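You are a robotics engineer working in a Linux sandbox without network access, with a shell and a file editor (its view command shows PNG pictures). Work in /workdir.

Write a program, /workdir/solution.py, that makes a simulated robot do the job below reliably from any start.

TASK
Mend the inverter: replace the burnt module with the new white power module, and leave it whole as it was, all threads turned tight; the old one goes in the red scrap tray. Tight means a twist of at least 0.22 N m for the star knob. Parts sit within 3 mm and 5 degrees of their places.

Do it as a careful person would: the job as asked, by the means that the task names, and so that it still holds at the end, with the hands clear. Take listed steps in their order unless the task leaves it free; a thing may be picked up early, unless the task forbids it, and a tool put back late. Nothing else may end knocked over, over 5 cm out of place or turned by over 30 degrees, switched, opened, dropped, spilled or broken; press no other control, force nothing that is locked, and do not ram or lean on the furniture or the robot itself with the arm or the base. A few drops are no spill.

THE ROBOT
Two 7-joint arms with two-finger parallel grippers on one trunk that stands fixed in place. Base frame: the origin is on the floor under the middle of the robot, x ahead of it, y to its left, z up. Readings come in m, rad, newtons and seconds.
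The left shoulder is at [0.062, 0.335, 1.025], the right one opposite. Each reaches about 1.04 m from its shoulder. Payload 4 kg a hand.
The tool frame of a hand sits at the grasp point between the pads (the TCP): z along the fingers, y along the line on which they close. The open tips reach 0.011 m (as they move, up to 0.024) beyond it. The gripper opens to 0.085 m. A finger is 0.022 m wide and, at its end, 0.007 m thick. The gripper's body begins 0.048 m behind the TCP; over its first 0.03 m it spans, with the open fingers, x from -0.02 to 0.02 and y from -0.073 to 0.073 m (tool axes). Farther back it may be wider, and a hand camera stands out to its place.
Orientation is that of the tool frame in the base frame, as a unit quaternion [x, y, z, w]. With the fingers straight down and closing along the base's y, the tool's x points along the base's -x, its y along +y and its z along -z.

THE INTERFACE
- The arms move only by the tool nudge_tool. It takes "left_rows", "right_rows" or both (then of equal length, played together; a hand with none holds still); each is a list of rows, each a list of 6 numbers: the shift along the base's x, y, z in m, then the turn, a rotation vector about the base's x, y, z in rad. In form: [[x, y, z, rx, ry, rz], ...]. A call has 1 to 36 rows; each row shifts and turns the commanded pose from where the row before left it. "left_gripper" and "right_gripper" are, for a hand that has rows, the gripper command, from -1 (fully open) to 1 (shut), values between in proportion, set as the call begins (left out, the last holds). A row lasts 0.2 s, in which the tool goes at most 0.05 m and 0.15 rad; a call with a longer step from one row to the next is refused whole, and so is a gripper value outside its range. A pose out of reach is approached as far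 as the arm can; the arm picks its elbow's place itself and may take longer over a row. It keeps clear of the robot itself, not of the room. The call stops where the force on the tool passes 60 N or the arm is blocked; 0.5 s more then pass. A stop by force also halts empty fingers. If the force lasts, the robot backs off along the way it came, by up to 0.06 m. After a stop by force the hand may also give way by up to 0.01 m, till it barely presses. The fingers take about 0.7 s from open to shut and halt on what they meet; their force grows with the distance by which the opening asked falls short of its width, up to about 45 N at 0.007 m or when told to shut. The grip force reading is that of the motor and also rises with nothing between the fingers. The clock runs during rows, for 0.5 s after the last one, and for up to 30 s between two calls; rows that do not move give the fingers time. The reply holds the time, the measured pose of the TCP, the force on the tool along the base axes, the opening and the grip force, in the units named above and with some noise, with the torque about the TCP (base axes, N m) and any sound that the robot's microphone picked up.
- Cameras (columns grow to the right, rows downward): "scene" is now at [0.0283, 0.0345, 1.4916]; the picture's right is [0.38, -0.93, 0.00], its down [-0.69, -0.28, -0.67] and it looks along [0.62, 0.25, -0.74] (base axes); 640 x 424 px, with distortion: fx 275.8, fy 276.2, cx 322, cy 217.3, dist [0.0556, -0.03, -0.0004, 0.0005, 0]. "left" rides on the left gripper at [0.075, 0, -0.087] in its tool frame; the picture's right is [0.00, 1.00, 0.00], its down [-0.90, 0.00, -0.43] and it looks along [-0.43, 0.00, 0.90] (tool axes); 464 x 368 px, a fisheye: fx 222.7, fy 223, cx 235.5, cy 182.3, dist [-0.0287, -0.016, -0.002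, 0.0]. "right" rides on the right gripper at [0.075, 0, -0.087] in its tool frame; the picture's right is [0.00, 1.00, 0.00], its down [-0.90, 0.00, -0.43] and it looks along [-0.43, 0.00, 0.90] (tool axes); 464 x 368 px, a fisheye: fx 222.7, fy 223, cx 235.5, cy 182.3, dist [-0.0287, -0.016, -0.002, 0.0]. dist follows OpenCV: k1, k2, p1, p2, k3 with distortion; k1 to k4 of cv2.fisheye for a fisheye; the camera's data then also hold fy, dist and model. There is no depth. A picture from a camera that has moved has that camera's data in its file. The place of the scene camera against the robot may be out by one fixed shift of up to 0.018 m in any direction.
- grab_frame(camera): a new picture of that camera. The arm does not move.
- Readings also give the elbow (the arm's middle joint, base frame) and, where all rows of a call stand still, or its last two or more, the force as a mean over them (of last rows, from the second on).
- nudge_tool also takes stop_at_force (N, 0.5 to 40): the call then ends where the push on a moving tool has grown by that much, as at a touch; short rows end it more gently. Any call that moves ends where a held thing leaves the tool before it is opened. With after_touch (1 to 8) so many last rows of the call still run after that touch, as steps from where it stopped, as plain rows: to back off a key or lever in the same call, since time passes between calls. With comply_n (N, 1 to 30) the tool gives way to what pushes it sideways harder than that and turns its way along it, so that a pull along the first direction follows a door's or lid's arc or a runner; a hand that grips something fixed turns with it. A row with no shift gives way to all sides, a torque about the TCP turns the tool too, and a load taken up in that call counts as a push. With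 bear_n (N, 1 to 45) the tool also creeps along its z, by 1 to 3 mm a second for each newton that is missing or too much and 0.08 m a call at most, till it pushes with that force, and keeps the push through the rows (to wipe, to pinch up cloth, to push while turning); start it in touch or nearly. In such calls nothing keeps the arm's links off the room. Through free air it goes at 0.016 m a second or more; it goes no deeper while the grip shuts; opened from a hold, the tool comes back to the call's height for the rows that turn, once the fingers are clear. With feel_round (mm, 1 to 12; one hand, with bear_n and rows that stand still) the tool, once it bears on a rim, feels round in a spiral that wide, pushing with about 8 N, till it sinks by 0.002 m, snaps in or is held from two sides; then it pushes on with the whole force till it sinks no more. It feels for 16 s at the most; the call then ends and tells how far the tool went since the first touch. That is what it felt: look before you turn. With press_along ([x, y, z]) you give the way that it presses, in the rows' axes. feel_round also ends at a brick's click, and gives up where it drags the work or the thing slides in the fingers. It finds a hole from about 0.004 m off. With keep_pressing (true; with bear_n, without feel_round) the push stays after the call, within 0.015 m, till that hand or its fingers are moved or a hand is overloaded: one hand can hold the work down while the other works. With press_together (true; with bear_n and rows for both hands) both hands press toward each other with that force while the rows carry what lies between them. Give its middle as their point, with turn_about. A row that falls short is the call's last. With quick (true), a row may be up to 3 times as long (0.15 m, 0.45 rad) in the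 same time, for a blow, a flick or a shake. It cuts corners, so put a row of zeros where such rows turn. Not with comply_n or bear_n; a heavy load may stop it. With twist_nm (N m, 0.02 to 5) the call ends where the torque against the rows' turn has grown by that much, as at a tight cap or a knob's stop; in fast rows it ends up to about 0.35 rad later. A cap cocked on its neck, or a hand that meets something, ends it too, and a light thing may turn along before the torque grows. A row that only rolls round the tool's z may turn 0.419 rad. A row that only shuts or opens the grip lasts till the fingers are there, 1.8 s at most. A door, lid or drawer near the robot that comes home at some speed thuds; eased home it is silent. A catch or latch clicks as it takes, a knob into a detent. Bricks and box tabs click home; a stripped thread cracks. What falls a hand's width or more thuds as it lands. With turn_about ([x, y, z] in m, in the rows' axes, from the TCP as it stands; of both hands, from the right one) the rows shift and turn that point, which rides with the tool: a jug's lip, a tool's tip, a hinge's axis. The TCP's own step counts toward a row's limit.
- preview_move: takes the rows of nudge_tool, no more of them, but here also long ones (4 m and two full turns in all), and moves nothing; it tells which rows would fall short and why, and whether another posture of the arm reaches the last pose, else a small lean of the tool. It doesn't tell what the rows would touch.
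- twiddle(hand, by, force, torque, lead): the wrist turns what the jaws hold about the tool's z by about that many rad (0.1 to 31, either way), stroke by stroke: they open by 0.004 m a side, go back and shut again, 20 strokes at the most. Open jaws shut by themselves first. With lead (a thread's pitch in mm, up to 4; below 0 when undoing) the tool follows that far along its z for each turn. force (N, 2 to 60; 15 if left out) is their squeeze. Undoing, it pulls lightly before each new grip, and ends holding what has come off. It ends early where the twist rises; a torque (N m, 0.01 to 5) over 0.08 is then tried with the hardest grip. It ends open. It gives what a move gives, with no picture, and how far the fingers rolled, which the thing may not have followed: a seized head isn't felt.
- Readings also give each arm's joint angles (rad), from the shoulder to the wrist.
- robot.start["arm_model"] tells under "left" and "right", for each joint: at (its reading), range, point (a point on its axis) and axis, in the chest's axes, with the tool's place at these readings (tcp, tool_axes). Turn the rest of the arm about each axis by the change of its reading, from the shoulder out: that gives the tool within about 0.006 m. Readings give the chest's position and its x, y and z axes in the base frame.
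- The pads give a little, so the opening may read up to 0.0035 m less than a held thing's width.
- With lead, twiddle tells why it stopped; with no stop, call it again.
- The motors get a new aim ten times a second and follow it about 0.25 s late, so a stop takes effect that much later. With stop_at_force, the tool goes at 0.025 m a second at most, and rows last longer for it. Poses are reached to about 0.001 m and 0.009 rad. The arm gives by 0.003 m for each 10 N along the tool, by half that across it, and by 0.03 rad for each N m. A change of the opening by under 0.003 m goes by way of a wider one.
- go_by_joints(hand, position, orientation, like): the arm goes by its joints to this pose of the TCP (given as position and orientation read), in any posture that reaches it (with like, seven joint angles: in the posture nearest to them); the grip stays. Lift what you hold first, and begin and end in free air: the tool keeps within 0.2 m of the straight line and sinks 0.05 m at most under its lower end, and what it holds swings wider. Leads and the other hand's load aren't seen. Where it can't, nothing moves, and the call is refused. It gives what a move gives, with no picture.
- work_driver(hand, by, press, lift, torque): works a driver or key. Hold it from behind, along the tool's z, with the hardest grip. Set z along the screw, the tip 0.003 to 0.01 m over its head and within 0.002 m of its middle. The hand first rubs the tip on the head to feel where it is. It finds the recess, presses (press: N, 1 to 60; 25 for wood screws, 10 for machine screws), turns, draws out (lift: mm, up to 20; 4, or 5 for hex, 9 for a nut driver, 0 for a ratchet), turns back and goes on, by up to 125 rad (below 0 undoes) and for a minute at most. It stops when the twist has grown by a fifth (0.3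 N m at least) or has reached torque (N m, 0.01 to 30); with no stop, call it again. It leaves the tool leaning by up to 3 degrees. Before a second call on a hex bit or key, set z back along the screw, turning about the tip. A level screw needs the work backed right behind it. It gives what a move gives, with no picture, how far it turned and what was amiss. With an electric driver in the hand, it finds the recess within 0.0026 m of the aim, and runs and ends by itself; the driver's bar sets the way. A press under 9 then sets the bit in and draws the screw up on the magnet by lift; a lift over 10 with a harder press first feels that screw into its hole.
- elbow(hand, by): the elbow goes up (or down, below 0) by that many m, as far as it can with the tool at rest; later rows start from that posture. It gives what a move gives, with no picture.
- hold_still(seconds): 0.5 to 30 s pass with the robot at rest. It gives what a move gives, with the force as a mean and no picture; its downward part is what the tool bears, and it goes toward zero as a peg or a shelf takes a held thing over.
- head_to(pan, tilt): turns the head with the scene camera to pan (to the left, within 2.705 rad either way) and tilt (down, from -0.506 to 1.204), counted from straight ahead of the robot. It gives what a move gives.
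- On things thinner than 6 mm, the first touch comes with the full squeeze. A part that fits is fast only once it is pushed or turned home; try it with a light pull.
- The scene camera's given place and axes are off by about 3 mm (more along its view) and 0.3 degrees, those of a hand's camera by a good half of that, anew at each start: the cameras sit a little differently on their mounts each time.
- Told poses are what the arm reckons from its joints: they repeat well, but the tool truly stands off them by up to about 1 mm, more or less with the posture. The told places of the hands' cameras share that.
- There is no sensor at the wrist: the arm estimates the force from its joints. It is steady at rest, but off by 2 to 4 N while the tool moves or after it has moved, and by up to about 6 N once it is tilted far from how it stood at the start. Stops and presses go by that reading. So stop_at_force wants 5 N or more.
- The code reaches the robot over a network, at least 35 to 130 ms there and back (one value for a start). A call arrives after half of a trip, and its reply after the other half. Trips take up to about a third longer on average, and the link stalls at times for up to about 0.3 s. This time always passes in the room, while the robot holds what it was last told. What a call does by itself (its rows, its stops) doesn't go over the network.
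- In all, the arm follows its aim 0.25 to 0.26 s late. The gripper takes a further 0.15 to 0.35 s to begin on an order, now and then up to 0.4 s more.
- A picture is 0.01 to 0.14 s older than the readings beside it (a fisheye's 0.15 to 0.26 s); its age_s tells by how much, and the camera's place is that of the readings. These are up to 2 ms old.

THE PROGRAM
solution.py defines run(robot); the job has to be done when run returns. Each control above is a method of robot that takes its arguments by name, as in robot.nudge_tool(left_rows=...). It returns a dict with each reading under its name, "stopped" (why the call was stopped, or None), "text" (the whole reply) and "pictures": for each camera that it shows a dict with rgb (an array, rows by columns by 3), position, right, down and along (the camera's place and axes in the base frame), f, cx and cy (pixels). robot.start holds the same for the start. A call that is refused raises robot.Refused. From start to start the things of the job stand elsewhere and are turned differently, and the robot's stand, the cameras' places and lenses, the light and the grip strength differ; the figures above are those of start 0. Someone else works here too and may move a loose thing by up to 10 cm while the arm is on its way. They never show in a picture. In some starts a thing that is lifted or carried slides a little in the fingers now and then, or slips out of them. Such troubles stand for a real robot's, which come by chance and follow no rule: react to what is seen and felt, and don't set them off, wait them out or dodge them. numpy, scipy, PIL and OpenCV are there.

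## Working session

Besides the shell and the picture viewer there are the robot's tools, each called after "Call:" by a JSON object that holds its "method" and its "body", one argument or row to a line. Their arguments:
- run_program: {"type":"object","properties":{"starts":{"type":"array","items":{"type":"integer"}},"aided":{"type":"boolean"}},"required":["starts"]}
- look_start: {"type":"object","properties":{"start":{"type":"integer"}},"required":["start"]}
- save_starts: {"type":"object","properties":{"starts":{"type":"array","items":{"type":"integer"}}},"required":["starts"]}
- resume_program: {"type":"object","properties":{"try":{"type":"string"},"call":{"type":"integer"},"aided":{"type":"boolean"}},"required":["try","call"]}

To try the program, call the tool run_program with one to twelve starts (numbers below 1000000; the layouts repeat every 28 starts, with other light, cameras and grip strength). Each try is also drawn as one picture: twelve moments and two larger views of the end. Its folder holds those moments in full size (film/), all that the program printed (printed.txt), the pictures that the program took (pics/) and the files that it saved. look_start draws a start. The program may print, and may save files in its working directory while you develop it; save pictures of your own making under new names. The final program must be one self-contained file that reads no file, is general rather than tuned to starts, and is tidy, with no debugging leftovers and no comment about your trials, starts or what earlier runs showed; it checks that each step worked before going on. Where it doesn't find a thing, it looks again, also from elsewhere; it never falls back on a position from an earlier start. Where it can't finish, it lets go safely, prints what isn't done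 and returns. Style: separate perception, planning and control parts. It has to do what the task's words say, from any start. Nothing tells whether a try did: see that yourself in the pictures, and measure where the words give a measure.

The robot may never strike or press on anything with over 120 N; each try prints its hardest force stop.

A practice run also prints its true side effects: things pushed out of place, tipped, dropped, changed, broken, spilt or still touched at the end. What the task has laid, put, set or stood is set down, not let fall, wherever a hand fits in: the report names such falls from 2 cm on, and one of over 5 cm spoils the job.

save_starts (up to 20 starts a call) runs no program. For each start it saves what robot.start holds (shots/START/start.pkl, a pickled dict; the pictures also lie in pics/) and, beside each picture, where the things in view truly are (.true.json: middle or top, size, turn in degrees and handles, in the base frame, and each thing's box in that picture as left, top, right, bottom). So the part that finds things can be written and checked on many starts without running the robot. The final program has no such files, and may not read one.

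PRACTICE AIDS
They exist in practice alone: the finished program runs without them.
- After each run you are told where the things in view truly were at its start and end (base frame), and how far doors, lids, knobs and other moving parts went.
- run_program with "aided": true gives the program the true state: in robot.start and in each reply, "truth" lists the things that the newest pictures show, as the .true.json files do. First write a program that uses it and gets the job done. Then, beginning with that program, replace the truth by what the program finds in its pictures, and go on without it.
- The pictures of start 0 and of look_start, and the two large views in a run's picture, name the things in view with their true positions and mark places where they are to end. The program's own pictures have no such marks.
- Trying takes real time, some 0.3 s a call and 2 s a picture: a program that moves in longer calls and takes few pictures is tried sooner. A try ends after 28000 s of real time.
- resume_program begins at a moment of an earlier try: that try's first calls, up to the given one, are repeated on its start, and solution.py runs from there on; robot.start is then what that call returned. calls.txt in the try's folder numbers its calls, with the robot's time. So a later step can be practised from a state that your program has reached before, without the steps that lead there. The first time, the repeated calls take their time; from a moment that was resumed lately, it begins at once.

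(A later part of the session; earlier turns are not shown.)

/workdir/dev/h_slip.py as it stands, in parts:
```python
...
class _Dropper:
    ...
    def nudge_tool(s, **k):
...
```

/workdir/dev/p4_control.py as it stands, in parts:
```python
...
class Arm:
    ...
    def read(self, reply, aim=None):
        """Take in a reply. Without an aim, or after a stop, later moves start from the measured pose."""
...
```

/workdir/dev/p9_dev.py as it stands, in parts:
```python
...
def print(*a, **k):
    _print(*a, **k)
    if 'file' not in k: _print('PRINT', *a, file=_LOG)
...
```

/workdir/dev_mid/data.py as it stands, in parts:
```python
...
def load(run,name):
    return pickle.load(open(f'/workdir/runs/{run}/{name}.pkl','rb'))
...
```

```bash
cd /workdir && awk '/== do take_off_knob/,/== do take_off_bar/' runs/024_start44/log.txt | grep -v PIC | cut -c1-290 | sed -n 12,24p; echo ------; awk '/== do fit_knob/,/== do tighten/' runs/024_start40/log.txt | grep -v -e PIC -e fit_pose | cut -c1-290 | sed -n 1,42p
```

```text
37 t82 nudge_tool left_rows=6x sum [  0.3   0.1 -20.2] 0.1 stop_at_force=15 -> [664.3 337.1 878.6] yaw -89.2 tilt 0.2 w 0.0542 F [1.6, -0.4, 0.7] Tz -0.05 j7 -1.3  
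38 t85 nudge_tool left_rows=9x sum [  0.1  -0.1 -35.1] 0.1 stop_at_force=10 -> [664.8 336.7 843. ] yaw -88.5 tilt 0.2 w 0.0542 F [1.0, -0.2, 0.4] Tz 0.05 j7 -1.293  
39 t87 nudge_tool left_rows=1x sum [0. 0. 0.] 0.0 left_gripper=1 -> [664.3 336.7 843.5] yaw -88.5 tilt 0.1 w 0.0319 F [-1.0, -0.5, 1.5] Tz 0.03 j7 -1.295  
40 t93 nudge_tool left_rows=30x sum [0. 0. 0.] 28.6 bear_n=15 twist_nm=1.0 -> [664.3 336.8 844. ] yaw -60.3 tilt 0.2 w 0.0319 F [-4.0, -1.3, 13.8] Tz -0.14 j7 -1.733  
41 t166 twiddle hand=left by=-31 lead=-1.25 force=15 -> [664.1 335.9 852.4] yaw 9.3 tilt 0.9 w 0.048 F [1.9, -1.4, 0.5] Tz 0.01 j7 -2.901  ['fingers rolled: -13.788', 'strokes: 5']
42 t238 twiddle hand=left by=-31 lead=-1.25 force=15 -> [664.5 336.3 859.9] yaw -0.8 tilt 0.8 w 0.0477 F [1.0, -0.1, 1.1] Tz -0.07 j7 -2.758  ['fingers rolled: -12.392', 'strokes: 5']
43 t282 twiddle hand=left by=-31 lead=-1.25 force=15 -> [665.  335.4 866.1] yaw -145.6 tilt 1.0 w 0.0 F [2.0, -1.7, 0.7] Tz 0.01 j7 -0.522 the grip shut on nothing ['fingers rolled: -3.351', 'strokes: 3', 'stopped: the grip shut on nothing']
44 t284 twiddle hand=left by=-31 lead=-1.25 force=15 -> [665.  335.3 866.1] yaw -145.6 tilt 1.0 w 0.0 F [2.1, -1.7, 0.5] Tz 0.01 j7 -0.522 the jaws are shut, and hold nothing ['fingers rolled: 0.0', 'strokes: 0', 'stopped: the jaws are shut, and hold nothing']
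45 t287 twiddle hand=left by=-31 lead=-1.25 force=15 -> [665.  335.3 866.1] yaw -145.6 tilt 1.0 w 0.0 F [2.3, -1.4, 0.3] Tz -0.03 j7 -0.522 the jaws are shut, and hold nothing ['fingers rolled: 0.0', 'strokes: 0', 'stopped: the jaws are shut, and hold nothing']
46 t289 twiddle hand=left by=-31 lead=-1.25 force=15 -> [665.  335.3 866.1] yaw -145.6 tilt 1.0 w 0.0 F [2.3, -2.0, 0.5] Tz -0.05 j7 -0.522 the jaws are shut, and hold nothing ['fingers rolled: 0.0', 'strokes: 0', 'stopped: the jaws are shut, and hold nothing']
47 t291 twiddle hand=left by=-31 lead=-1.25 force=15 -> [665.  335.3 866.1] yaw -145.6 tilt 1.0 w 0.0 F [2.0, -1.3, 0.4] Tz -0.05 j7 -0.522 the jaws are shut, and hold nothing ['fingers rolled: 0.0', 'strokes: 0', 'stopped: the jaws are shut, and hold nothing']
48 t293 twiddle hand=left by=-31 lead=-1.25 force=15 -> [665.  335.3 866.1] yaw -145.6 tilt 1.0 w 0.0 F [2.2, -2.0, 0.2] Tz -0.08 j7 -0.522 the jaws are shut, and hold nothing ['fingers rolled: 0.0', 'strokes: 0', 'stopped: the jaws are shut, and hold nothing']
49 t295 twiddle hand=left by=-31 lead=-1.25 force=15 -> [665.  335.3 866.1] yaw -145.6 tilt 1.0 w 0.0 F [1.8, -1.9, 0.2] Tz -0.06 j7 -0.522 the jaws are shut, and hold nothing ['fingers rolled: 0.0', 'strokes: 0', 'stopped: the jaws are shut, and hold nothing']
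------
== do fit_knob
== close_on knob
240 t732 nudge_tool left_rows=1x sum [0. 0. 0.] 0.0 left_gripper=-1.0 -> [664.4 277.4 900. ] yaw -90.2 tilt 0.1 w 0.0852 F [0.9, -0.2, 0.2] Tz 0.0 j7 1.93  
241 t738 nudge_tool left_rows=21x sum [-103.2  201.5    0. ] 150.3 -> [561.6 480.1 900.3] yaw 60.2 tilt 0.4 w 0.0852 F [1.0, -0.2, -0.5] Tz 0.02 j7 0.014  
242 t741 nudge_tool left_rows=17x sum [ -0.1  -0.3 -75.6] -0.0 stop_at_force=15 -> [561.9 478.8 825. ] yaw 60.1 tilt 0.3 w 0.0852 F [0.2, 0.3, 0.5] Tz 0.14 j7 0.075  
244 t743 nudge_tool left_rows=1x sum [0. 0. 0.] 0.0 left_gripper=-0.27 -> [562.  478.9 825.3] yaw 60.1 tilt 0.3 w 0.0545 F [0.6, 0.1, -0.4] Tz 0.11 j7 0.075  
245 t746 nudge_tool left_rows=10x sum [-0.8 -1.2  0. ] 60.3 -> [561.3 477.5 824.5] yaw 120.3 tilt 0.6 w 0.0545 F [0.0, 0.3, -0.4] Tz -0.04 j7 -0.935  
246 t748 nudge_tool left_rows=5x sum [ -0.2   0.2 -19.8] 0.1 stop_at_force=15 -> [561.  477.2 804.7] yaw 120.3 tilt 0.4 w 0.0545 F [1.5, -0.7, 0.3] Tz 0.09 j7 -0.927  
247 t750 nudge_tool left_rows=9x sum [ -0.    0.6 -35.1] 0.1 stop_at_force=10 -> [560.7 477.8 769.2] yaw 120.7 tilt 0.4 w 0.0545 F [0.7, -0.7, 0.6] Tz 0.05 j7 -0.916  
248 t752 nudge_tool left_rows=1x sum [0. 0. 0.] 0.0 left_gripper=1 -> [560.9 477.7 769.5] yaw 120.7 tilt 0.4 w 0.0319 F [0.8, -0.5, 0.9] Tz 0.03 j7 -0.916  
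250 t754 nudge_tool left_rows=5x sum [ 0.  0. 20.] 0.0 stop_at_force=20 -> [560.5 478.3 789.9] yaw 120.7 tilt 0.4 w 0.0319 F [0.9, 0.1, -1.0] Tz -0.08 j7 -0.925  
== fit_in
251 t761 nudge_tool left_rows=34x sum [ 103.5 -198.7  110.4] -210.5 -> [663.5 278.2 900. ] yaw -90.2 tilt 0.3 w 0.0319 F [-0.3, 0.3, -0.3] Tz 0.03 j7 1.92  
253 t767 nudge_tool left_rows=25x sum [ 0.5 54.9  0. ] 180.3 -> [663.  333.4 899.6] yaw 90.3 tilt 0.3 w 0.0319 F [0.4, -0.7, -0.8] Tz 0.02 j7 -0.972  
254 t769 nudge_tool left_rows=5x sum [  0.7   0.2 -15.4] -0.1 stop_at_force=15 -> [664.1 333.8 884.5] yaw 90.2 tilt 0.3 w 0.0319 F [-0.7, 0.1, -0.6] Tz 0.08 j7 -0.963  
255 t770 nudge_tool left_rows=4x sum [  0.1  -0.  -10. ] 0.0 stop_at_force=15 -> [664.1 333.7 875.2] yaw 90.2 tilt 0.3 w 0.0319 F [0.1, -1.0, 0.7] Tz 0.13 j7 -0.953  
256 t772 nudge_tool left_rows=9x sum [  0.1   0.  -34.9] 0.0 stop_at_force=7.0 -> [664.5 333.3 849.3] yaw 90.2 tilt 0.2 w 0.0319 F [0.0, 0.2, 0.4] Tz 0.04 j7 -0.934 stopped in row 9: TOUCH 
257 t774 nudge_tool left_rows=3x sum [ 0.   0.  -9.4] 0.0 stop_at_force=7.0 -> [664.5 333.3 849.3] yaw 90.2 tilt 0.2 w 0.0319 F [1.3, 0.3, 0.8] Tz 0.01 j7 -0.935 stopped in row 3: TOUCH 
      set_down = -0.0026356032980235818 
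258 t791 nudge_tool left_rows=3x sum [0. 0. 0.] 0.0 bear_n=8 feel_round=4 -> [664.4 333.3 849.3] yaw 90.8 tilt 0.4 w 0.0319 F [7.9, 9.5, 7.4] Tz 0.06 j7 -0.953  ['the left tool went since the first touch: [-0.0001, 0.0, 0.0]']
259 t853 twiddle hand=left by=-31 lead=-1.25 force=15 -> [659.5 329.6 850.9] yaw -47.0 tilt 1.1 w 0.0475 F [-1.4, -0.6, -0.7] Tz 0.02 j7 1.208 it turns too hard, or the strokes slip, at about 0.86 N m ['fingers rolled: -1.972', 'strokes: 7', 'stopped: it turns too hard, or the strokes slip
260 t873 twiddle hand=left by=-31 lead=-1.25 force=15 -> [667.6 329.1 857.2] yaw -162.3 tilt 1.3 w 0.0341 F [-0.4, 0.1, -0.7] Tz -0.1 j7 -2.848 it has come off its thread and is still held ['fingers rolled: -4.206', 'strokes: 3', 'stopped: it has come off its thread and is still held']
261 t873 nudge_tool left_rows=1x sum [0. 0. 0.] 0.0 left_gripper=1 -> [667.5 329.1 857. ] yaw -162.3 tilt 1.3 w 0.0341 F [0.0, 0.0, -0.8] Tz -0.09 j7 -2.848  
PRINT fit knob: it did not find the thread; trying again
== recover
262 t875 nudge_tool left_rows=5x sum [ 0.  0. 20.] 0.0 -> [667.8 329.2 876.7] yaw -162.3 tilt 1.3 w 0.0341 F [0.6, 0.0, -1.3] Tz -0.11 j7 -2.864  
== park
263 t879 nudge_tool left_rows=17x sum [ -80.9 -164.7    0. ] -120.0 -> [586.4 164.3 876.5] yaw 77.8 tilt 1.3 w 0.0341 F [0.6, 0.1, -0.6] Tz -0.02 j7 -1.045  
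264 t883 nudge_tool left_rows=17x sum [  0.1   0.1 -77.2] -0.1 stop_at_force=15 -> [587.  164.6 799.6] yaw 77.8 tilt 1.3 w 0.0341 F [-0.6, -0.6, 0.7] Tz 0.2 j7 -0.99  
265 t886 nudge_tool left_rows=11x sum [ -0.2  -0.1 -42. ] -0.1 stop_at_force=7.0 -> [586.6 164.5 768.7] yaw 77.8 tilt 1.3 w 0.0341 F [0.2, -0.7, 2.2] Tz -0.06 j7 -0.969 stopped in row 11: TOUCH 
266 t887 nudge_tool left_rows=3x sum [  0.   0. -11.] 0.0 stop_at_force=7.0 -> [587.3 164.2 768.6] yaw 77.8 tilt 1.3 w 0.0341 F [0.2, -1.0, 0.4] Tz -0.05 j7 -0.97 stopped in row 3: TOUCH 
      set_down = -0.0010714766241618386 
267 t888 nudge_tool left_rows=1x sum [0. 0. 0.] 0.0 left_gripper=-0.27 -> [586.4 163.9 768.4] yaw 77.8 tilt 1.8 w 0.0545 F [0.0, -0.8, 0.2] Tz -0.02 j7 -0.972  
268 t890 nudge_tool left_rows=8x sum [ 0.8  0.4 35.7] 0.0 -> [587.6 164.  804.6] yaw 77.8 tilt 1.8 w 0.0545 F [0.0, -0.4, -1.6] Tz -0.06 j7 -1.0  
269 t893 nudge_tool left_rows=10x sum [  0.    0.  145.8] -0.0 -> [587.3 164.5 950.2] yaw 77.8 tilt 1.8 w 0.0545 F [0.1, -0.1, 1.1] Tz 0.01 j7 -1.122  
270 t894 nudge_tool left_rows=1x sum [0. 0. 0.] 0.0 left_gripper=-1.0 -> [587.3 164.4 950.1] yaw 77.8 tilt 1.8 w 0.0852 F [0.3, 0.0, 0.7] Tz 0.01 j7 -1.122  
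== hunt
271 t898 nudge_tool left_rows=17x sum [-1.  -0.1  0. ] -115.8 -> [585.7 164.2 950.1] yaw -38.2 tilt 0.2 w 0.0852 F [-0.1, -0.2, 0.1] Tz 0.01 j7 0.698  
273 t902 nudge_tool left_rows=17x sum [0.3 0.2 0. ] -120.2 -> [585.9 164.1 950.3] yaw -158.2 tilt 0.3 w 0.0852 F [0.5, -0.1, 0.4] Tz -0.02 j7 2.66  
275 t910 nudge_tool left_rows=33x sum [0.2 0.2 0. ] 242.5 -> [586.  164.5 950.1] yaw 83.8 tilt 0.3 w 0.0852 F [0.2, -0.1, 0.5] Tz 0.02 j7 -1.143  
== inspect
277 t918 nudge_tool left_rows=16x sum [ 74.6 175.5   0. ] -104.9 -> [660.1 339.2 950.2] yaw -21.1 tilt 0.1 w 0.0852 F [-0.1, -0.1, 0.6] Tz -0.04 j7 0.777  
```

```bash
cd /workdir && for f in runs/019_*/log.txt runs/024_*/log.txt; do echo -n "$(basename $(dirname $f)): "; grep -E 'twist_nm=1.0|twiddle' $f | sed -E 's/.*(by=-?[0-9]+|twist_nm=1.0).*-> \[([0-9. ]+)\].* w ([0-9.]+) .*j7 [-0-9.]+ ?(.*)/\1 \2 \4/' | awk '{printf "%s z%s ", $1, $4; if (match($0,/rolled: -?[0-9.]+/)) printf "r%s ", substr($0,RSTART+8,RLENGTH-8); if ($0 ~ /come off/) printf "OFF "; if ($0 ~ /nothing/) printf "NOTHING "; printf "| "}' | cut -c1-330; echo; done
```

```text
019_start10: twist_nm=1.0 z844.9 | by=-31 z848.1 r-13.788 | by=-31 z851.4 r-12.566 | by=-31 z859.7 r-12.392 OFF | by=12 z849.2 r12.008 | by=12 z847.5 r12.008 | by=12 z845.3 r12.008 | by=12 z844.9 r1.728 | 

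019_start11: twist_nm=1.0 z844.3 | by=-31 z848.4 r-13.788 | by=-31 z851.2 r-12.392 | by=-31 z859.9 r-12.566 OFF | by=12 z849.1 r12.008 | by=12 z845.9 r12.008 | by=12 z844. r12.008 | by=12 z844. r1.728 | 

019_start18: twist_nm=1.0 z842.6 | by=-31 z845.7 r-13.788 | by=-31 z848.8 r-12.566 | by=-31 z857.2 r-12.566 OFF | by=12 z848.7 r12.008 | by=12 z847.4 r12.008 | by=12 z844.8 r12.008 | by=12 z845.6 r1.728 | 

019_start19: twist_nm=1.0 z844.2 | by=-31 z848.4 r-13.963 | by=-31 z852.4 r-12.392 | by=-31 z861.3 r-12.566 OFF | by=12 z849. r12.008 | by=12 z846.9 r12.008 | by=12 z844.6 r12.008 | by=12 z844.1 r2.077 | 

019_start20: twist_nm=1.0 z844.2 | by=-31 z847.7 r-13.963 | by=-31 z852.1 r-12.392 | by=-31 z860.7 r-12.566 OFF | by=12 z848.8 r12.008 | by=12 z847.5 r12.008 | by=12 z846. r12.008 | by=12 z846. r2.077 | 

019_start21: twist_nm=1.0 z843.9 | by=-31 z846.7 r-13.614 | by=-31 z849.9 r-12.566 | by=-31 z858. r-12.566 OFF | by=12 z849. r12.008 | by=12 z846.4 r12.008 | by=12 z844.9 r12.008 | by=12 z845.6 r1.728 | 

019_start22: twist_nm=1.0 z844.2 | by=-31 z847.4 r-13.614 | by=-31 z850.5 r-12.566 | by=-31 z859.3 r-12.566 OFF | 

019_start24: twist_nm=1.0 z843.4 | by=-31 z847.8 r-13.963 | by=-31 z849.8 r-12.392 | by=-31 z858.5 r-12.566 OFF | by=12 z848.5 r12.008 | by=12 z846.9 r12.008 | by=12 z844.9 r12.008 | by=12 z844.8 r2.077 | 

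019_start25: twist_nm=1.0 z844. | by=-31 z848. r-13.788 | by=-31 z850. r-12.566 | by=-31 z857.6 r-12.392 OFF | by=12 z850. r12.008 | by=12 z846.8 r12.008 | by=12 z844.4 r12.008 | by=12 z843.8 r1.728 | 

019_start26: twist_nm=1.0 z842.9 | by=-31 z846.3 r-13.614 | by=-31 z849.8 r-12.566 | by=-31 z857. r-12.566 OFF | by=12 z848.3 r12.008 | by=12 z845.6 r12.008 | by=12 z844.4 r12.008 | by=12 z843.9 r1.728 | 

019_start27: twist_nm=1.0 z843.9 | by=-31 z847.8 r-13.614 | by=-31 z852. r-12.566 | by=-31 z859.8 r-12.566 OFF | by=12 z848.4 r12.008 | by=12 z846.3 r12.008 | by=12 z844.5 r12.008 | by=12 z844.8 r1.728 | 

019_start6: twist_nm=1.0 z844.1 | by=-31 z848. r-13.788 | by=-31 z850.9 r-12.566 | by=-31 z859.3 r-12.392 OFF | by=12 z847.7 r12.008 | by=12 z846.1 r12.008 | by=12 z844.7 r12.008 | by=12 z844.4 r1.728 | 

024_start40: twist_nm=1.0 z844.7 | by=-31 z846.9 r-13.788 | by=-31 z849.2 r-12.566 | by=-31 z857.7 r-12.392 OFF | by=-31 z850.9 r-1.972 | by=-31 z857.2 r-4.206 OFF | by=12 z851.6 r12.008 | by=12 z851.1 r12.008 | by=12 z851.3 r12.008 | by=12 z850.5 r2.007 | 

024_start41: twist_nm=1.0 z844.2 | by=-31 z847.6 r-13.614 | by=-31 z850.5 r-12.566 | by=-31 z859.7 r-12.566 OFF | twist_nm=1.0 z846.5 | by=-31 z849.8 r-4.73 NOTHING | by=-31 z856.3 r-3.159 OFF | by=12 z850.3 r12.008 | by=12 z849.3 r12.008 | by=12 z847.7 r12.008 | by=12 z847.4 r1.728 | 

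024_start42: twist_nm=1.0 z843.8 | by=-31 z847.3 r-13.614 | by=-31 z849.7 r-12.566 | by=-31 z858.4 r-12.566 OFF | by=12 z850.1 r12.008 | by=12 z848.5 r12.008 | by=12 z846.6 r12.008 | by=12 z846.1 r1.745 | 

024_start43: twist_nm=1.0 z843.9 | by=-31 z847.5 r-13.788 | by=-31 z851.4 r-12.392 | by=-31 z860.8 r-12.566 OFF | by=12 z851.1 r12.008 | by=12 z849.7 r12.008 | by=12 z847.5 r12.008 | by=12 z847. r1.728 | 

024_start44: twist_nm=1.0 z844. | by=-31 z852.4 r-13.788 | by=-31 z859.9 r-12.392 | by=-31 z866.1 r-3.351 NOTHING | by=-31 z866.1 r0.0 NOTHING | by=-31 z866.1 r0.0 NOTHING | by=-31 z866.1 r0.0 NOTHING | by=-31 z866.1 r0.0 NOTHING | by=-31 z866.1 r0.0 NOTHING | by=-31 z866.1 r0.0 NOTHING | by=-31 z866.1 r0.0 NOTHING | 

024_start45: twist_nm=1.0 z844.3 | by=-31 z848.2 r-13.788 | by=-31 z851.5 r-12.566 | by=-31 z859. r-12.566 OFF | by=12 z848.7 r12.008 | by=12 z845.8 r12.008 | by=12 z843.8 r12.008 | by=12 z844.5 r1.728 | 

024_start46: twist_nm=1.0 z843.4 | by=-31 z847.3 r-13.788 | by=-31 z849.9 r-12.566 | by=-31 z858. r-12.392 OFF | by=12 z848.4 r12.008 | by=12 z846.4 r12.008 | by=12 z843.4 r12.008 | by=12 z843.1 r1.745 | 

024_start47: twist_nm=1.0 z843.1 | by=-31 z846.2 r-13.963 | by=-31 z849.9 r-12.566 | by=-31 z858.8 r-12.392 OFF | by=12 z849.2 r12.008 | by=12 z847.4 r12.008 | by=12 z844.9 r12.008 | by=12 z844.3 r2.077 | 
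```

```bash
cd /workdir && awk '/== do fit_knob/,/== do tighten/' runs/024_start40/log.txt | grep -e PIC -e fit_pose -e search | sed -E 's/white[^;]*; //g; s/(burnt|red|orange)[^;]*;? ?//g' | cut -c1-200 | sed -n 1,9p; echo; awk '/== do fit_knob/,/== do tighten/' runs/024_start40/log.txt | grep -e set_down -e twiddle -e 'stop_at_force=7' | tail -8 | cut -c1-260; echo; grep -h -A14 '== fit_in' runs/024_start4[2356]/log.txt | grep -B2 'set_down' | grep 'z\?8[45][0-9]\.[0-9]*\] yaw' | grep 'w 0.03' | cut -c1-200
```

```text
243 PIC blue [0.665, 0.334] 0.805 y-90.0 t0; star [0.56, 0.48] 0.74 y-59.0 t0; finned [0.665, 0.335] 0.74 y-90.0 t0; 
      fit_pose knob [561.  478.3 740.1] yaw 120.4 tilt 0.4 moved [-0.4 -1.3  0.  -0.  -0.   6. ] roll 0 vis 1.00 conf 0.95 ref 0.03 
249 PIC blue [0.665, 0.334] 0.805 y-90.0 t0; star [0.56, 0.48] 0.74 y-59.0 t0; finned [0.665, 0.335] 0.74 y-90.0 t0; 
      fit_pose knob [561.1 479.  740.1] yaw 120.5 tilt 0.4 moved [ 0.1  0.7  0.  -0.  -0.   0.8] roll 0 vis 0.56 conf 0.46 ref 0.10 
252 PIC blue [0.665, 0.334] 0.805 y-90.0 t0; star [0.664, 0.278] 0.873 y90.0 t1; finned [0.665, 0.335] 0.74 y-90.0 t0; 
      fit_pose heat sink [664.4 334.1 740.1] yaw 90.0 tilt 0.0 moved [-0.1 -0.3 -0.   0.  -0.   0.4] roll 0 vis 1.00 conf 1.00 ref 0.00 
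272 PIC blue [0.664, 0.328] 0.805 y24.0 t0; star [0.587, 0.169] 0.74 y92.0 t0; finned [0.663, 0.329] 0.74 y25.0 t0
274 PIC blue [0.664, 0.328] 0.805 y24.0 t0; star [0.587, 0.169] 0.74 y92.0 t0; finned [0.663, 0.329] 0.74 y25.0 t0
276 PIC blue [0.664, 0.328] 0.805 y24.0 t0; star [0.587, 0.169] 0.74 y92.0 t0; finned [0.663, 0.329] 0.74 y25.0 t0

      set_down = -0.0010714766241618386 
306 t1007 nudge_tool left_rows=9x sum [  0.1  -0.  -34.8] -0.0 stop_at_force=7.0 -> [662.8 327.2 852.7] yaw 84.7 tilt 0.3 w 0.0319 F [0.4, -0.7, 1.2] Tz 0.04 j7 -0.906 stopped in row 8: TOUCH 
307 t1008 nudge_tool left_rows=3x sum [  0.    0.  -11.8] 0.0 stop_at_force=7.0 -> [662.8 327.2 852.7] yaw 84.7 tilt 0.3 w 0.0319 F [0.3, -0.1, 1.8] Tz 0.04 j7 -0.906 stopped in row 3: TOUCH 
      set_down = -0.0001999123647113861 
308 t1058 twiddle hand=left by=12 lead=1.25 force=15 torque=0.25 -> [662.6 328.2 851.6] yaw -62.9 tilt 0.7 w 0.048 F [1.3, 0.3, 0.3] Tz -0.02 j7 1.422  ['fingers rolled: 12.008', 'strokes: 5']
309 t1119 twiddle hand=left by=12 lead=1.25 force=15 torque=0.25 -> [662.8 328.  851.1] yaw -30.3 tilt 0.9 w 0.048 F [0.5, -0.6, 0.2] Tz -0.01 j7 0.93  ['fingers rolled: 12.008', 'strokes: 6']
310 t1182 twiddle hand=left by=12 lead=1.25 force=15 torque=0.25 -> [662.9 327.9 851.3] yaw 1.5 tilt 0.8 w 0.048 F [0.5, -1.0, -0.5] Tz -0.08 j7 0.424  ['fingers rolled: 12.008', 'strokes: 6']
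311 t1199 twiddle hand=left by=12 lead=1.25 force=15 torque=0.25 -> [662.6 328.4 850.5] yaw -67.8 tilt 1.0 w 0.048 F [0.4, 0.5, 0.6] Tz -0.04 j7 1.52 the twist at the wrist rose to the torque asked for ['fingers rolled: 2.007', 'strokes: 3', 'stopped: the twis

241 t729 nudge_tool left_rows=9x sum [  0.1   0.  -34.3] -0.0 stop_at_force=7.0 -> [663.  333.5 852.9] yaw -89.8 tilt 0.3 w 0.032 F [0.5, 0.6, 0.9] Tz 0.11 j7 -1.265 stopped in row 8: TOUCH 
242 t731 nudge_tool left_rows=3x sum [  0.    0.  -11.9] 0.0 stop_at_force=7.0 -> [663.  333.6 852.9] yaw -89.8 tilt 0.3 w 0.032 F [-0.3, 0.8, 1.8] Tz 0.08 j7 -1.265 stopped in row 3: TOUCH 
237 t712 nudge_tool left_rows=9x sum [  0.   -0.1 -34.3] -0.1 stop_at_force=7.0 -> [664.7 335.  850.7] yaw -89.8 tilt 0.2 w 0.032 F [0.7, -0.9, 2.5] Tz -0.04 j7 -1.454 stopped in row 8: TOUCH 
238 t714 nudge_tool left_rows=3x sum [  0.    0.  -11.7] 0.0 stop_at_force=7.0 -> [664.7 335.  850.7] yaw -89.8 tilt 0.2 w 0.032 F [-0.1, -1.2, 2.5] Tz -0.08 j7 -1.454 stopped in row 3: TOUCH 
188 t573 nudge_tool left_rows=9x sum [  0.1  -0.2 -34.2] -0.0 stop_at_force=7.0 -> [663.8 335.  850.1] yaw -90.6 tilt 0.2 w 0.032 F [-0.2, -4.1, -0.2] Tz 0.03 j7 -1.356 stopped in row 8: TOUCH 
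189 t574 nudge_tool left_rows=3x sum [  0.   0. -12.] 0.0 stop_at_force=7.0 -> [663.8 335.  850.1] yaw -90.6 tilt 0.2 w 0.032 F [-0.9, -3.8, 0.0] Tz 0.05 j7 -1.356 stopped in row 3: TOUCH 
```

```bash
cd /workdir && awk '/== do fit_knob/,/== do tighten/' runs/019_start24/log.txt | grep -B3 -A1 'set_down' | cut -c1-200; sed -n '1,3p' runs/019_start24/calls.txt | cut -c1-200; grep -n -m1 -B3 'twiddle.*12' runs/019_start24/calls.txt | cut -c1-160; ls runs | tail -30 | tr '\n' ' '
```

```text
161 t492 nudge_tool left_rows=3x sum [ 0.   0.1 -9.9] -0.0 stop_at_force=15 -> [664.9 433.7 860.8] yaw -89.5 tilt 0.3 w 0.0319 F [0.3, 0.3, -0.9] Tz 0.21 j7 -1.244  
162 t494 nudge_tool left_rows=6x sum [ -0.1   0.  -22.3] 0.2 stop_at_force=7.0 -> [665.  433.7 850.6] yaw -89.0 tilt 0.2 w 0.0319 F [1.3, -0.8, -0.1] Tz 0.15 j7 -1.25 stopped in row 6: TOUCH 
163 t495 nudge_tool left_rows=3x sum [  0.    0.  -11.9] 0.0 stop_at_force=7.0 -> [665.  433.7 850.6] yaw -89.0 tilt 0.2 w 0.0319 F [0.2, -0.1, -0.5] Tz -0.01 j7 -1.25 stopped in row 3: TOUCH 
      set_down = -0.00010039598349330728 
164 t545 twiddle hand=left by=12 lead=1.25 force=15 torque=0.25 -> [665.  434.6 848.5] yaw 123.3 tilt 0.3 w 0.0475 F [0.6, -0.6, -1.5] Tz 0.01 j7 1.045  ['fingers rolled: 12.008', 'strokes: 5']
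1 3.0 s nudge_tool
2 3.7 s nudge_tool
3 3.8 s grab_frame
019_start21 019_start22 019_start24 019_start25 019_start26 019_start27 019_start6 020_start28 020_start29 020_start30 020_start31 020_start32 020_start33 020_start34 020_start35 020_start36 020_start37 020_start38 020_start39 021_start38 022_start38 023_start38 024_start40 024_start41 024_start42 024_start43 024_start44 024_start45 024_start46 024_start47 
```

```bash
cd /workdir && cat > solution.py <<'EOF'
import numpy as np
from scipy.spatial.transform import Rotation as R
def run(robot):
    st = {'d': robot.start}
    def show(tag, d):
        st['d'] = d
        yaw = np.degrees((R.from_quat(d['left_orientation']) * R.from_rotvec([0, np.pi, 0])).as_euler('xyz')[2])
        print(tag, np.round(np.array(d['left_position']) * 1e3, 1), f'yaw {yaw:.0f}', d['left_gripper_width'], d['left_wrist_force'], d['left_ft_torque'][2], (d['stopped'] or '')[:70], d.get('fingers rolled', ''), d.get('strokes', ''))
        return d
    def truth():
        d = robot.grab_frame(camera='left')
        print('    ', '; '.join(f"{t['name'].split()[0]} {t['centre'][:2]} z{t['foot_top_z'][0]} y{t['yaw']} t{t['tilt']}" for t in d.get('truth', []) if t['name'].split()[0] in ('star', 'finned')))
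    def nudge(tag, rows, **k): return show(tag, robot.nudge_tool(left_rows=rows, **k))
    def goto(z, **k):
        d = st['d']; p = np.array(d['left_position']); q = R.from_quat(d['left_orientation'])
        g = R.from_rotvec([0, 0, -np.pi / 2]) * R.from_rotvec([0, np.pi, 0])
        yaw = (q * R.from_rotvec([0, np.pi, 0])).as_euler('xyz')[2]
        g = R.from_rotvec([0, 0, yaw]) * R.from_rotvec([0, np.pi, 0])
        s = np.r_[np.array([0.665, 0.4337, z]) - p, (g * q.inv()).as_rotvec()]
        n = int(np.linalg.norm(s[:3]) / 0.004) + 2
        return nudge('goto', [(s / n).tolist()] * n, **k)
    def undo(tag, by=-3):
        d = show(tag, robot.twiddle(hand='left', by=by, lead=-1.25, force=15, torque=0.25)); truth()
        return 'come off' in (d['stopped'] or '')
    def reseat():
        nudge('shut', [[0] * 6], left_gripper=1); goto(0.87); truth(); goto(0.84, stop_at_force=7); truth()
    truth()
    off = undo('A undo just engaged')
    if not off: off = undo('A again')
    if off: reseat()
    else: nudge('shut', [[0] * 6], left_gripper=1)
    nudge('B feel', [[0] * 6] * 3, bear_n=8, feel_round=4); truth()
    off = undo('B undo after feel')
    if not off: off = undo('B again')
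    if off: reseat()
    else: nudge('shut', [[0] * 6], left_gripper=1)
    nudge('C wrench', [[0, 0, 0, 0, 0, 0.5 / 30]] * 30, bear_n=15, twist_nm=0.6); truth()
    nudge('C rise', [[0, 0, 0.002, 0, 0, 0]] * 4, stop_at_force=20); truth()
    goto(0.84, stop_at_force=7); truth()
    nudge('D rise', [[0, 0, 0.002, 0, 0, 0]] * 4, stop_at_force=20); truth()
    goto(0.84, stop_at_force=7); truth()
EOF
```

```text
(no output)
```

Call:
{"method": "resume_program", "body": {
  "try": "019_start24",
  "call": 163,
  "aided": true
}}

```text
start 24: the program ran to its end; ended at 581 s after 23 calls; force stops 0; side effects: hb knob is still touched; picture: runs/025_start24/film.png
truly, at the start (base frame, m): white power module middle [0.665, 0.471, 0.795], turned -90.0 degrees; white power module middle [0.592, 0.259, 0.752], turned 131.0 degrees; blue clamp bar middle [0.665, 0.435, 0.81], turned -90.0 degrees; orange finger guard middle [0.665, 0.435, 0.816], turned -90.0 degrees; burnt module middle [0.665, 0.399, 0.795], turned -90.0 degrees; red scrap tray top [0.72, 0.257, 0.744], turned -90.0 degrees; finned heat sink middle [0.665, 0.435, 0.783], turned -90.0 degrees; red scrap tray middle [0.72, 0.257, 0.751], turned -90.0 degrees; grey caddy middle [0.651, 0.075, 0.753], turned -90.0 degrees
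truly, at the end (base frame, m): white power module middle [0.653, 0.469, 0.795], turned -78.0 degrees; white power module middle [0.668, 0.398, 0.795], turned 102.0 degrees; blue clamp bar middle [0.66, 0.434, 0.81], turned -79.0 degrees; star knob middle [0.666, 0.435, 0.839], turned -15.0 degrees; orange finger guard middle [0.541, 0.434, 0.772], turned -90.0 degrees; burnt module middle [0.721, 0.257, 0.756], turned -90.0 degrees; red scrap tray top [0.721, 0.257, 0.744], turned -90.0 degrees; finned heat sink middle [0.661, 0.434, 0.783], turned -78.0 degrees; red scrap tray middle [0.721, 0.257, 0.751], turned -90.0 degrees; leaflet middle [0.934, 0.42, 0.873], turned -92.0 degrees; grey caddy middle [0.651, 0.075, 0.753], turned -90.0 degrees; yellow cloth middle [0.868, 0.097, 0.761], its own corners [[0.853, 0.116, 0.741], [0.877, -0.001, 0.742], [0.818, 0.125, 0.768], [0.836, 0.189, 0.741]], 20% lying open
     star [0.665, 0.434] z0.822 y-29.0 t0; finned [0.665, 0.434] z0.74 y-90.0 t0
A undo just engaged [664.5 433.5 850.4] yaw -80 0.0479 [-0.9, 0.0, -2.4] 0.18 the twist at the wrist rose to the torque asked for -0.035 2
     star [0.665, 0.434] z0.822 y-23.0 t0; finned [0.665, 0.434] z0.74 y-83.0 t0
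A again [664.6 433.  850.4] yaw -71 0.0479 [0.1, -2.1, 0.9] 0.08 the twist at the wrist rose to the torque asked for -0.035 2
     star [0.664, 0.434] z0.822 y-21.0 t0; finned [0.664, 0.434] z0.74 y-80.0 t0
shut [664.6 433.  850.6] yaw -71 0.0334 [0.8, -2.3, 0.7] 0.02   
B feel [663.  434.1 849.5] yaw -75 0.0323 [0.7, 3.7, 7.3] 0.05   
     star [0.663, 0.434] z0.822 y-18.0 t0; finned [0.663, 0.434] z0.74 y-79.0 t0
B undo after feel [661.8 434.5 849.7] yaw -68 0.0475 [1.0, -1.8, -2.0] -0.07 the twist at the wrist rose to the torque asked for -0.035 2
     star [0.662, 0.434] z0.822 y-16.0 t0; finned [0.662, 0.434] z0.74 y-77.0 t0
B again [661.6 434.5 850.1] yaw -62 0.0486 [-0.5, -1.0, -3.5] 0.07 the twist at the wrist rose to the torque asked for -0.052 2
     star [0.662, 0.434] z0.822 y-17.0 t0; finned [0.662, 0.434] z0.74 y-77.0 t0
shut [661.6 434.6 850.1] yaw -62 0.0338 [-0.5, -0.8, -2.8] 0.0   
C wrench [662.9 433.3 842.2] yaw -34 0.0346 [-5.7, -0.5, 14.6] 0.03   
     star [0.662, 0.434] z0.822 y-14.0 t0; finned [0.662, 0.434] z0.74 y-77.0 t0
C rise [662.9 433.2 842.2] yaw -34 0.0346 [-0.9, -0.5, 3.4] 0.19   
     star [0.662, 0.434] z0.822 y-14.0 t0; finned [0.662, 0.434] z0.74 y-77.0 t0
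goto [662.8 433.3 842.1] yaw -34 0.0346 [0.3, -0.9, 3.3] 0.26 stopped in row 2 (left hand): the force on the tool changed by as much  
     star [0.662, 0.434] z0.822 y-15.0 t0; finned [0.662, 0.434] z0.74 y-77.0 t0
D rise [660.9 432.9 842.2] yaw -34 0.0346 [3.0, -0.5, -3.5] 0.17   
     star [0.66, 0.434] z0.825 y-15.0 t0; finned [0.661, 0.434] z0.74 y-78.0 t0
goto [666.3 434.7 846.8] yaw -34 0.0346 [-0.2, -1.0, 0.0] 0.04   
     star [0.666, 0.435] z0.827 y-15.0 t1; finned [0.661, 0.434] z0.74 y-78.0 t0
```

```bash
cd /workdir && python3 - <<'EOF'
s = open('solution.py').read()
i = s.index("    truth()\n    off = undo('A undo")
s = s[:i] + '''    for tag, a in (('F', 2.5), ('G', 1.2)):
        nudge(tag + ' in', [[0, 0, 0, 0, 0, -a / 30]] * 30, bear_n=15, twist_nm=0.48); truth()
        off = undo(tag + ' undo', -8)
        if not off: break
        reseat()
    nudge('E rise', [[0, 0, 0.002, 0, 0, 0]] * 4 + [[0] * 6] * 3, stop_at_force=20); truth()
    nudge('E rise', [[0, 0, 0.002, 0, 0, 0]] * 4 + [[0] * 6] * 3, stop_at_force=20); truth()
'''
open('solution.py', 'w').write(s)
EOF
```

```text
(no output)
```

Call:
{"method": "resume_program", "body": {
  "try": "019_start24",
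  "call": 163,
  "aided": true
}}

```text
start 24: the program ran to its end; ended at 554 s after 22 calls; force stops 0; side effects: hb knob is still touched; picture: runs/026_start24/film.png
truly, at the start (base frame, m): white power module middle [0.665, 0.471, 0.795], turned -90.0 degrees; white power module middle [0.592, 0.259, 0.752], turned 131.0 degrees; blue clamp bar middle [0.665, 0.435, 0.81], turned -90.0 degrees; orange finger guard middle [0.665, 0.435, 0.816], turned -90.0 degrees; burnt module middle [0.665, 0.399, 0.795], turned -90.0 degrees; red scrap tray top [0.72, 0.257, 0.744], turned -90.0 degrees; finned heat sink middle [0.665, 0.435, 0.783], turned -90.0 degrees; red scrap tray middle [0.72, 0.257, 0.751], turned -90.0 degrees; grey caddy middle [0.651, 0.075, 0.753], turned -90.0 degrees
truly, at the end (base frame, m): white power module middle [0.665, 0.47, 0.795], turned -90.0 degrees; white power module middle [0.666, 0.398, 0.795], turned 90.0 degrees; blue clamp bar middle [0.665, 0.435, 0.81], turned -90.0 degrees; star knob middle [0.666, 0.434, 0.85], turned -111.0 degrees; orange finger guard middle [0.541, 0.434, 0.772], turned -90.0 degrees; burnt module middle [0.721, 0.257, 0.756], turned -90.0 degrees; red scrap tray top [0.721, 0.257, 0.744], turned -90.0 degrees; finned heat sink middle [0.665, 0.434, 0.783], turned -90.0 degrees; red scrap tray middle [0.721, 0.257, 0.751], turned -90.0 degrees; leaflet middle [0.934, 0.42, 0.873], turned -92.0 degrees; grey caddy middle [0.651, 0.075, 0.753], turned -90.0 degrees; yellow cloth middle [0.868, 0.097, 0.761], its own corners [[0.853, 0.116, 0.741], [0.877, -0.001, 0.742], [0.818, 0.125, 0.768], [0.836, 0.189, 0.741]], 20% lying open
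F in [664.5 435.5 850.2] yaw 128 0.0319 [-4.5, -0.7, 15.6] -0.01   
     star [0.665, 0.434] z0.822 y-172.0 t0; finned [0.665, 0.434] z0.74 y-90.0 t0
F undo [666.2 435.  855.5] yaw 8 0.0319 [-0.2, 0.4, -2.6] -0.05 it has come off its thread and is still held -4.189 2
     star [0.666, 0.435] z0.827 y68.0 t0; finned [0.665, 0.434] z0.74 y-90.0 t0
shut [666.1 435.  855.2] yaw 8 0.0319 [-0.1, -0.3, -3.5] -0.04   
goto [665.5 433.6 870.2] yaw 8 0.0319 [-0.5, 0.6, -0.7] -0.24   
     star [0.665, 0.433] z0.842 y68.0 t0; finned [0.665, 0.434] z0.74 y-90.0 t0
goto [665.7 434.3 850.6] yaw 8 0.0319 [3.1, 0.9, -0.4] 0.15 stopped in row 9 (left hand): the force on the tool changed by as much  
     star [0.665, 0.434] z0.822 y68.0 t0; finned [0.665, 0.434] z0.74 y-90.0 t0
G in [665.3 433.6 850. ] yaw -61 0.0319 [-2.5, 0.3, 17.7] -0.01   
     star [0.665, 0.434] z0.822 y-1.0 t0; finned [0.665, 0.434] z0.74 y-90.0 t0
G undo [664.4 433.8 855.6] yaw 9 0.0319 [0.8, -0.4, -3.5] 0.0 it has come off its thread and is still held -4.363 2
     star [0.665, 0.434] z0.828 y-111.0 t0; finned [0.665, 0.434] z0.74 y-90.0 t0
shut [664.3 433.8 855.4] yaw 9 0.0319 [0.7, -0.2, -3.0] 0.03   
goto [664.9 433.7 869.9] yaw 9 0.0319 [-1.2, -0.3, -3.8] -0.15   
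     star [0.665, 0.434] z0.842 y-111.0 t0; finned [0.665, 0.434] z0.74 y-90.0 t0
goto [664.8 434.4 849.9] yaw 9 0.0319 [-0.7, -1.4, 0.3] 0.09 stopped in row 8 (left hand): the force on the tool changed by as much  
     star [0.665, 0.434] z0.822 y-111.0 t0; finned [0.665, 0.434] z0.74 y-90.0 t0
E rise [665.2 433.6 857.8] yaw 9 0.0319 [0.3, -1.4, -1.2] -0.01   
     star [0.666, 0.434] z0.83 y-111.0 t0; finned [0.665, 0.434] z0.74 y-90.0 t0
E rise [665.3 433.7 865.9] yaw 9 0.0319 [0.2, 0.7, -4.2] -0.22   
     star [0.666, 0.434] z0.838 y-111.0 t0; finned [0.665, 0.434] z0.74 y-90.0 t0
```

```bash
cd /workdir && grep -B7 -A6 'did not get to its goal' runs/024_start40/log.txt | grep -v PIC | cut -c1-210; echo; grep -B9 -A1 'did not close on it' runs/024_start42/log.txt | grep -v PIC | cut -c1-210; echo; grep -B8 -A1 'roll 0 w20' runs/024_start45/log.txt | sed -E 's/white[^;]*; //g; s/(burnt|red)[^;]*;? ?//g' | cut -c1-230
```

```text
162 t558 nudge_tool left_rows=1x sum [0. 0. 0.] 0.0 left_gripper=-0.53 -> [576.5 167.5 770.6] yaw -30.0 tilt 44.8 w 0.0653 F [-0.1, 0.3, 0.4] Tz -0.11 j7 1.016  
163 t561 nudge_tool left_rows=12x sum [-35.9  20.7  41.4] 0.0 -> [539.9 187.8 812.9] yaw -30.0 tilt 44.8 w 0.0653 F [-0.1, 0.6, 0.4] Tz -0.02 j7 1.042  
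164 t563 nudge_tool left_rows=7x sum [ 0.   0.  87.9] 0.0 -> [540.  187.5 900.5] yaw -29.9 tilt 44.8 w 0.0653 F [-0.4, 1.2, 0.5] Tz -0.2 j7 1.042  
165 t565 nudge_tool left_rows=1x sum [0. 0. 0.] 0.0 left_gripper=-1.0 -> [540.  187.4 900.5] yaw -29.9 tilt 44.8 w 0.0852 F [-0.5, 1.6, 0.4] Tz -0.21 j7 1.042  
== inspect
166 t570 nudge_tool left_rows=36x sum [ 44.6 -65.6   0. ] -208.5 -> [572.  142.4 900. ] yaw 170.1 tilt 15.5 w 0.0852 F [0.5, -0.3, 0.4] Tz -0.01 j7 3.053  ['left hand out of reach, approached as far as the arm 
167 t571 nudge_tool left_rows=3x sum [ 2.5 -3.7  0. ] -13.3 -> [572.  142.5 900.2] yaw 170.3 tilt 15.5 w 0.0852 F [0.1, -0.5, 0.6] Tz -0.02 j7 3.051  ['left hand out of reach, approached as far as the arm can: 
PRINT fit new module: the arm did not get to its goal; trying again
== recover
168 t572 nudge_tool left_rows=1x sum [0. 0. 0.] 0.0 left_gripper=-1.0 -> [572.  142.5 900.3] yaw 170.3 tilt 15.5 w 0.0852 F [0.0, -0.7, 0.6] Tz -0.02 j7 3.051  
169 t574 nudge_tool left_rows=9x sum [-9.9  5.8 41.5] 0.0 -> [561.6 147.5 941.8] yaw 170.3 tilt 15.5 w 0.0852 F [1.1, -1.2, -0.3] Tz -0.02 j7 3.047  
170 t576 nudge_tool left_rows=3x sum [0.  0.  8.3] 0.0 -> [561.5 147.6 950.1] yaw 170.3 tilt 15.5 w 0.0852 F [0.5, 0.1, -0.5] Tz -0.05 j7 3.046  
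171 t576 nudge_tool left_rows=1x sum [0. 0. 0.] 0.0 left_gripper=-1.0 -> [561.4 147.6 950. ] yaw 170.3 tilt 15.5 w 0.0852 F [0.6, 0.1, -1.0] Tz -0.06 j7 3.046  
== hunt

      fit_fallen guard [581.6 562.9 762.8] yaw 59.9 tilt 90.0 moved [-0.2  1.4 -1.4  2.7 -1.4 -1.4] roll 90 vis 1.00 conf 0.98 ref 0.00 
66 t178 nudge_tool left_rows=1x sum [0. 0. 0.] 0.0 left_gripper=-1.0 -> [630.7 511.  870.1] yaw 123.2 tilt 0.2 w 0.0851 F [-1.0, -0.1, -1.7] Tz 0.04 j7 1.178  
== rearrange
      PLAN guard [581.6 562.9 762.8] yaw 59.9 tilt 90.0 roll 90 w16 lean 30>60 to roll 0 [630. 650.]
67 t182 nudge_tool left_rows=1x sum [0. 0. 0.] 0.0 left_gripper=0.2 -> [630.7 511.  870.1] yaw 123.2 tilt 0.2 w 0.0344 F [-0.8, 0.0, -2.0] Tz 0.16 j7 1.178  
68 t185 nudge_tool left_rows=10x sum [-42.2 -40.6   0. ] 25.7 -> [588.1 470.2 870.3] yaw 149.9 tilt 29.9 w 0.0344 F [-1.1, -1.3, -1.4] Tz -0.04 j7 0.604  
69 t187 nudge_tool left_rows=10x sum [  0.5   0.3 -42.9] 0.0 stop_at_force=15 -> [588.5 470.4 826.5] yaw 149.8 tilt 29.9 w 0.0344 F [-2.2, -2.3, 0.1] Tz -0.19 j7 0.581  
70 t190 nudge_tool left_rows=13x sum [-21.7  12.9 -43.6] 0.1 stop_at_force=10 -> [566.4 483.8 782.7] yaw 149.9 tilt 29.9 w 0.0344 F [-0.8, -2.4, 0.3] Tz -0.07 j7 0.559  
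71 t192 nudge_tool left_rows=1x sum [0. 0. 0.] 0.0 left_gripper=1 -> [566.6 483.7 782.3] yaw 149.6 tilt 30.2 w 0.0 F [-0.9, -1.9, 0.5] Tz -0.02 j7 0.564  
PRINT take off guard: the fingers did not close on it; trying again
== recover

== do fit_bar
== close_on clamp bar
174 t590 nudge_tool left_rows=1x sum [0. 0. 0.] 0.0 left_gripper=-1.0 -> [663.5 369.7 853.3] yaw -89.5 tilt 0.3 w 0.0848 F [1.1, -1.5, 0.9] Tz 0.03 j7 -1.417  
175 t594 nudge_tool left_rows=13x sum [-74.2 314.2   0. ] -2.1 -> [589.7 685.1 853.3] yaw -91.8 tilt 0.2 w 0.0848 F [0.4, -1.3, -0.5] Tz -0.07 j7 -0.866  
176 t596 nudge_tool left_rows=8x sum [ -0.1  -0.3 -32.5] 0.0 stop_at_force=15 -> [589.5 684.9 820.9] yaw -91.8 tilt 0.2 w 0.0848 F [-0.6, -0.4, 0.5] Tz -0.04 j7 -0.86  
177 PIC blue [0.589, 0.687] 0.74 y-92.0 t0; orange [0.665, 0.58] 0.74 y-90.0 t0; finned [0.665, 0.335] 0.74 y-90.0 t0; tone [0.545, 1.055] 0.75 y180.0 t0; soldering [0.79, 1.06] 0.75 y180.0 t0; kit [0.38, 1.06] 0.75 y180.0 t0
      fit_pose clamp bar [588.4 685.6 738.7] yaw -91.8 tilt 0.0 moved [-1.   1.1 -0.   0.   0.  -0.5] roll 0 vis 1.00 conf 1.00 ref 0.00 
== rearrange
      PLAN clamp bar [588.4 685.6 738.7] yaw -91.8 tilt 0.0 roll 0 w20 lean 7>8 to roll 0 [569. 670.]
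178 t601 nudge_tool left_rows=1x sum [0. 0. 0.] 0.0 left_gripper=0.2 -> [589.5 684.9 821.2] yaw -91.8 tilt 0.1 w 0.0336 F [-0.7, -0.8, 0.3] Tz -0.06 j7 -0.86  
```

```bash
cd /workdir && cat > dev/ends.py <<'EOF'
"""End state of aided runs, from the last picture's truth."""
import sys, glob, pickle, numpy as np
for d in sorted(glob.glob(f'/workdir/runs/{sys.argv[1]}')):
    ps = sorted(glob.glob(d + '/p[0-9]*.pkl'), key=lambda f: int(f.split('/p')[-1][:-4]))
    seen = {}
    for f in ps[-4:]:
        for t in pickle.load(open(f, 'rb')).get('truth', []):
            if 'centre' in t and 'yaw' in t: seen[t['name'].split()[0] + ('%d' % (t['centre'][1] > 0) if 0 else '') + (str(round((t['centre'][1] - seen['finned']['centre'][1]) > 0)) if t['name'].startswith('white') and 'finned' in seen else '')] = t
    s = seen.get('finned')
    if not s: continue
    print(d.split('/')[-1], 'sink', s['centre'][:2], s['yaw'], ' '.join(f"{k}:{np.round((np.array(t['centre'][:2]) - s['centre'][:2]) * 1e3).astype(int)} z{t['foot_top_z'][0]} {((t['yaw'] - s['yaw'] + 90) % 180 - 90):.0f}°" for k, t in seen.items() if k in ('blue', 'white0', 'white1', 'orange')))
EOF
python3 dev/ends.py '019*'; python3 dev/ends.py '024*'; grep PIC runs/024_start42/log.txt | sed -n 13,16p | grep -o 'orange[^;]*'
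```

```text
019_start10 sink [0.658, 0.33] -91.0 blue:[0 0] z0.805 0° orange:[0 0] z0.783 0° white1:[ 1 36] z0.783 0° white0:[  0 -36] z0.783 1°
019_start11 sink [0.665, 0.335] -90.0 blue:[0 1] z0.805 0° orange:[0 0] z0.783 0° white1:[ 0 36] z0.783 0° white0:[  0 -36] z0.783 -1°
019_start18 sink [0.665, 0.335] -90.0 blue:[1 0] z0.805 0° orange:[0 0] z0.783 0° white1:[ 1 36] z0.783 0° white0:[  1 -36] z0.783 0°
019_start19 sink [0.665, 0.434] -90.0 blue:[1 1] z0.805 0° orange:[0 0] z0.783 0° white1:[ 1 37] z0.783 0° white0:[  1 -36] z0.783 1°
019_start20 sink [0.665, 0.435] -90.0 blue:[1 1] z0.805 0° orange:[0 0] z0.783 0° white1:[ 0 36] z0.783 -1° white0:[  0 -36] z0.783 0°
019_start21 sink [0.665, 0.285] -90.0 blue:[1 1] z0.805 0° orange:[0 0] z0.783 0° white1:[ 1 36] z0.783 0° white0:[  1 -36] z0.783 0°
019_start22 sink [0.665, 0.285] -90.0 blue:[-80   7] z0.74 21° orange:[-104  220] z0.74 0° white1:[ 0 36] z0.783 0° white0:[ -80 -153] z0.74 53°
019_start24 sink [0.665, 0.434] -90.0 blue:[0 1] z0.805 0° orange:[0 0] z0.783 0° white1:[ 0 36] z0.783 0° white0:[  1 -36] z0.783 0°
019_start25 sink [0.665, 0.335] -90.0 blue:[0 0] z0.805 0° orange:[0 0] z0.783 0° white1:[ 1 36] z0.783 0° white0:[  0 -36] z0.783 0°
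019_start26 sink [0.665, 0.285] -90.0 blue:[1 0] z0.805 0° orange:[0 0] z0.783 0° white1:[ 1 36] z0.783 0° white0:[  1 -36] z0.783 0°
019_start27 sink [0.665, 0.285] -90.0 blue:[0 1] z0.805 0° orange:[0 0] z0.783 0° white1:[ 1 36] z0.783 0° white0:[  0 -36] z0.783 0°
019_start6 sink [0.666, 0.334] -90.0 blue:[0 1] z0.805 0° orange:[0 0] z0.783 0° white1:[-1 37] z0.783 0° white0:[  0 -35] z0.783 0°
024_start40 sink [0.663, 0.329] 25.0 blue:[ 1 -1] z0.805 -2° orange:[0 0] z0.783 0° white0:[-33 -15] z0.783 0° white1:[33 14] z0.783 0°
024_start41 sink [0.675, 0.271] -28.0 blue:[0 0] z0.805 0° orange:[0 0] z0.783 0° white1:[-31  17] z0.783 0° white0:[ 32 -17] z0.783 0°
024_start42 sink [0.664, 0.285] -90.0 blue:[1 0] z0.805 0° orange:[0 0] z0.783 0° white1:[ 1 36] z0.783 0° white0:[  1 -36] z0.783 0°
024_start43 sink [0.663, 0.334] -90.0 blue:[0 1] z0.805 0° orange:[0 0] z0.783 0° white1:[ 1 36] z0.783 0° white0:[  0 -37] z0.783 0°
024_start44 sink [0.665, 0.335] -90.0 blue:[0 0] z0.805 0° orange:[  1 245] z0.74 0° white1:[ 0 36] z0.783 0° white0:[-119 -194] z0.74 35°
024_start45 sink [0.665, 0.335] -90.0 blue:[-1  0] z0.805 0° orange:[0 0] z0.783 0° white1:[ 0 36] z0.783 0° white0:[  0 -36] z0.783 0°
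024_start46 sink [0.664, 0.334] -91.0 blue:[-1  0] z0.805 0° orange:[0 0] z0.783 0° white1:[ 1 36] z0.783 0° white0:[  0 -36] z0.783 0°
024_start47 sink [0.666, 0.435] -90.0 blue:[0 1] z0.805 0° orange:[0 0] z0.783 0° white1:[ 0 36] z0.783 0° white0:[  0 -36] z0.783 1°
orange [0.581, 0.294] 0.74 y-90.0 t150
orange [0.581, 0.294] 0.74 y-90.0 t150
orange [0.61, 0.546] 0.74 y60.0 t90
orange [0.61, 0.546] 0.74 y60.0 t90
```

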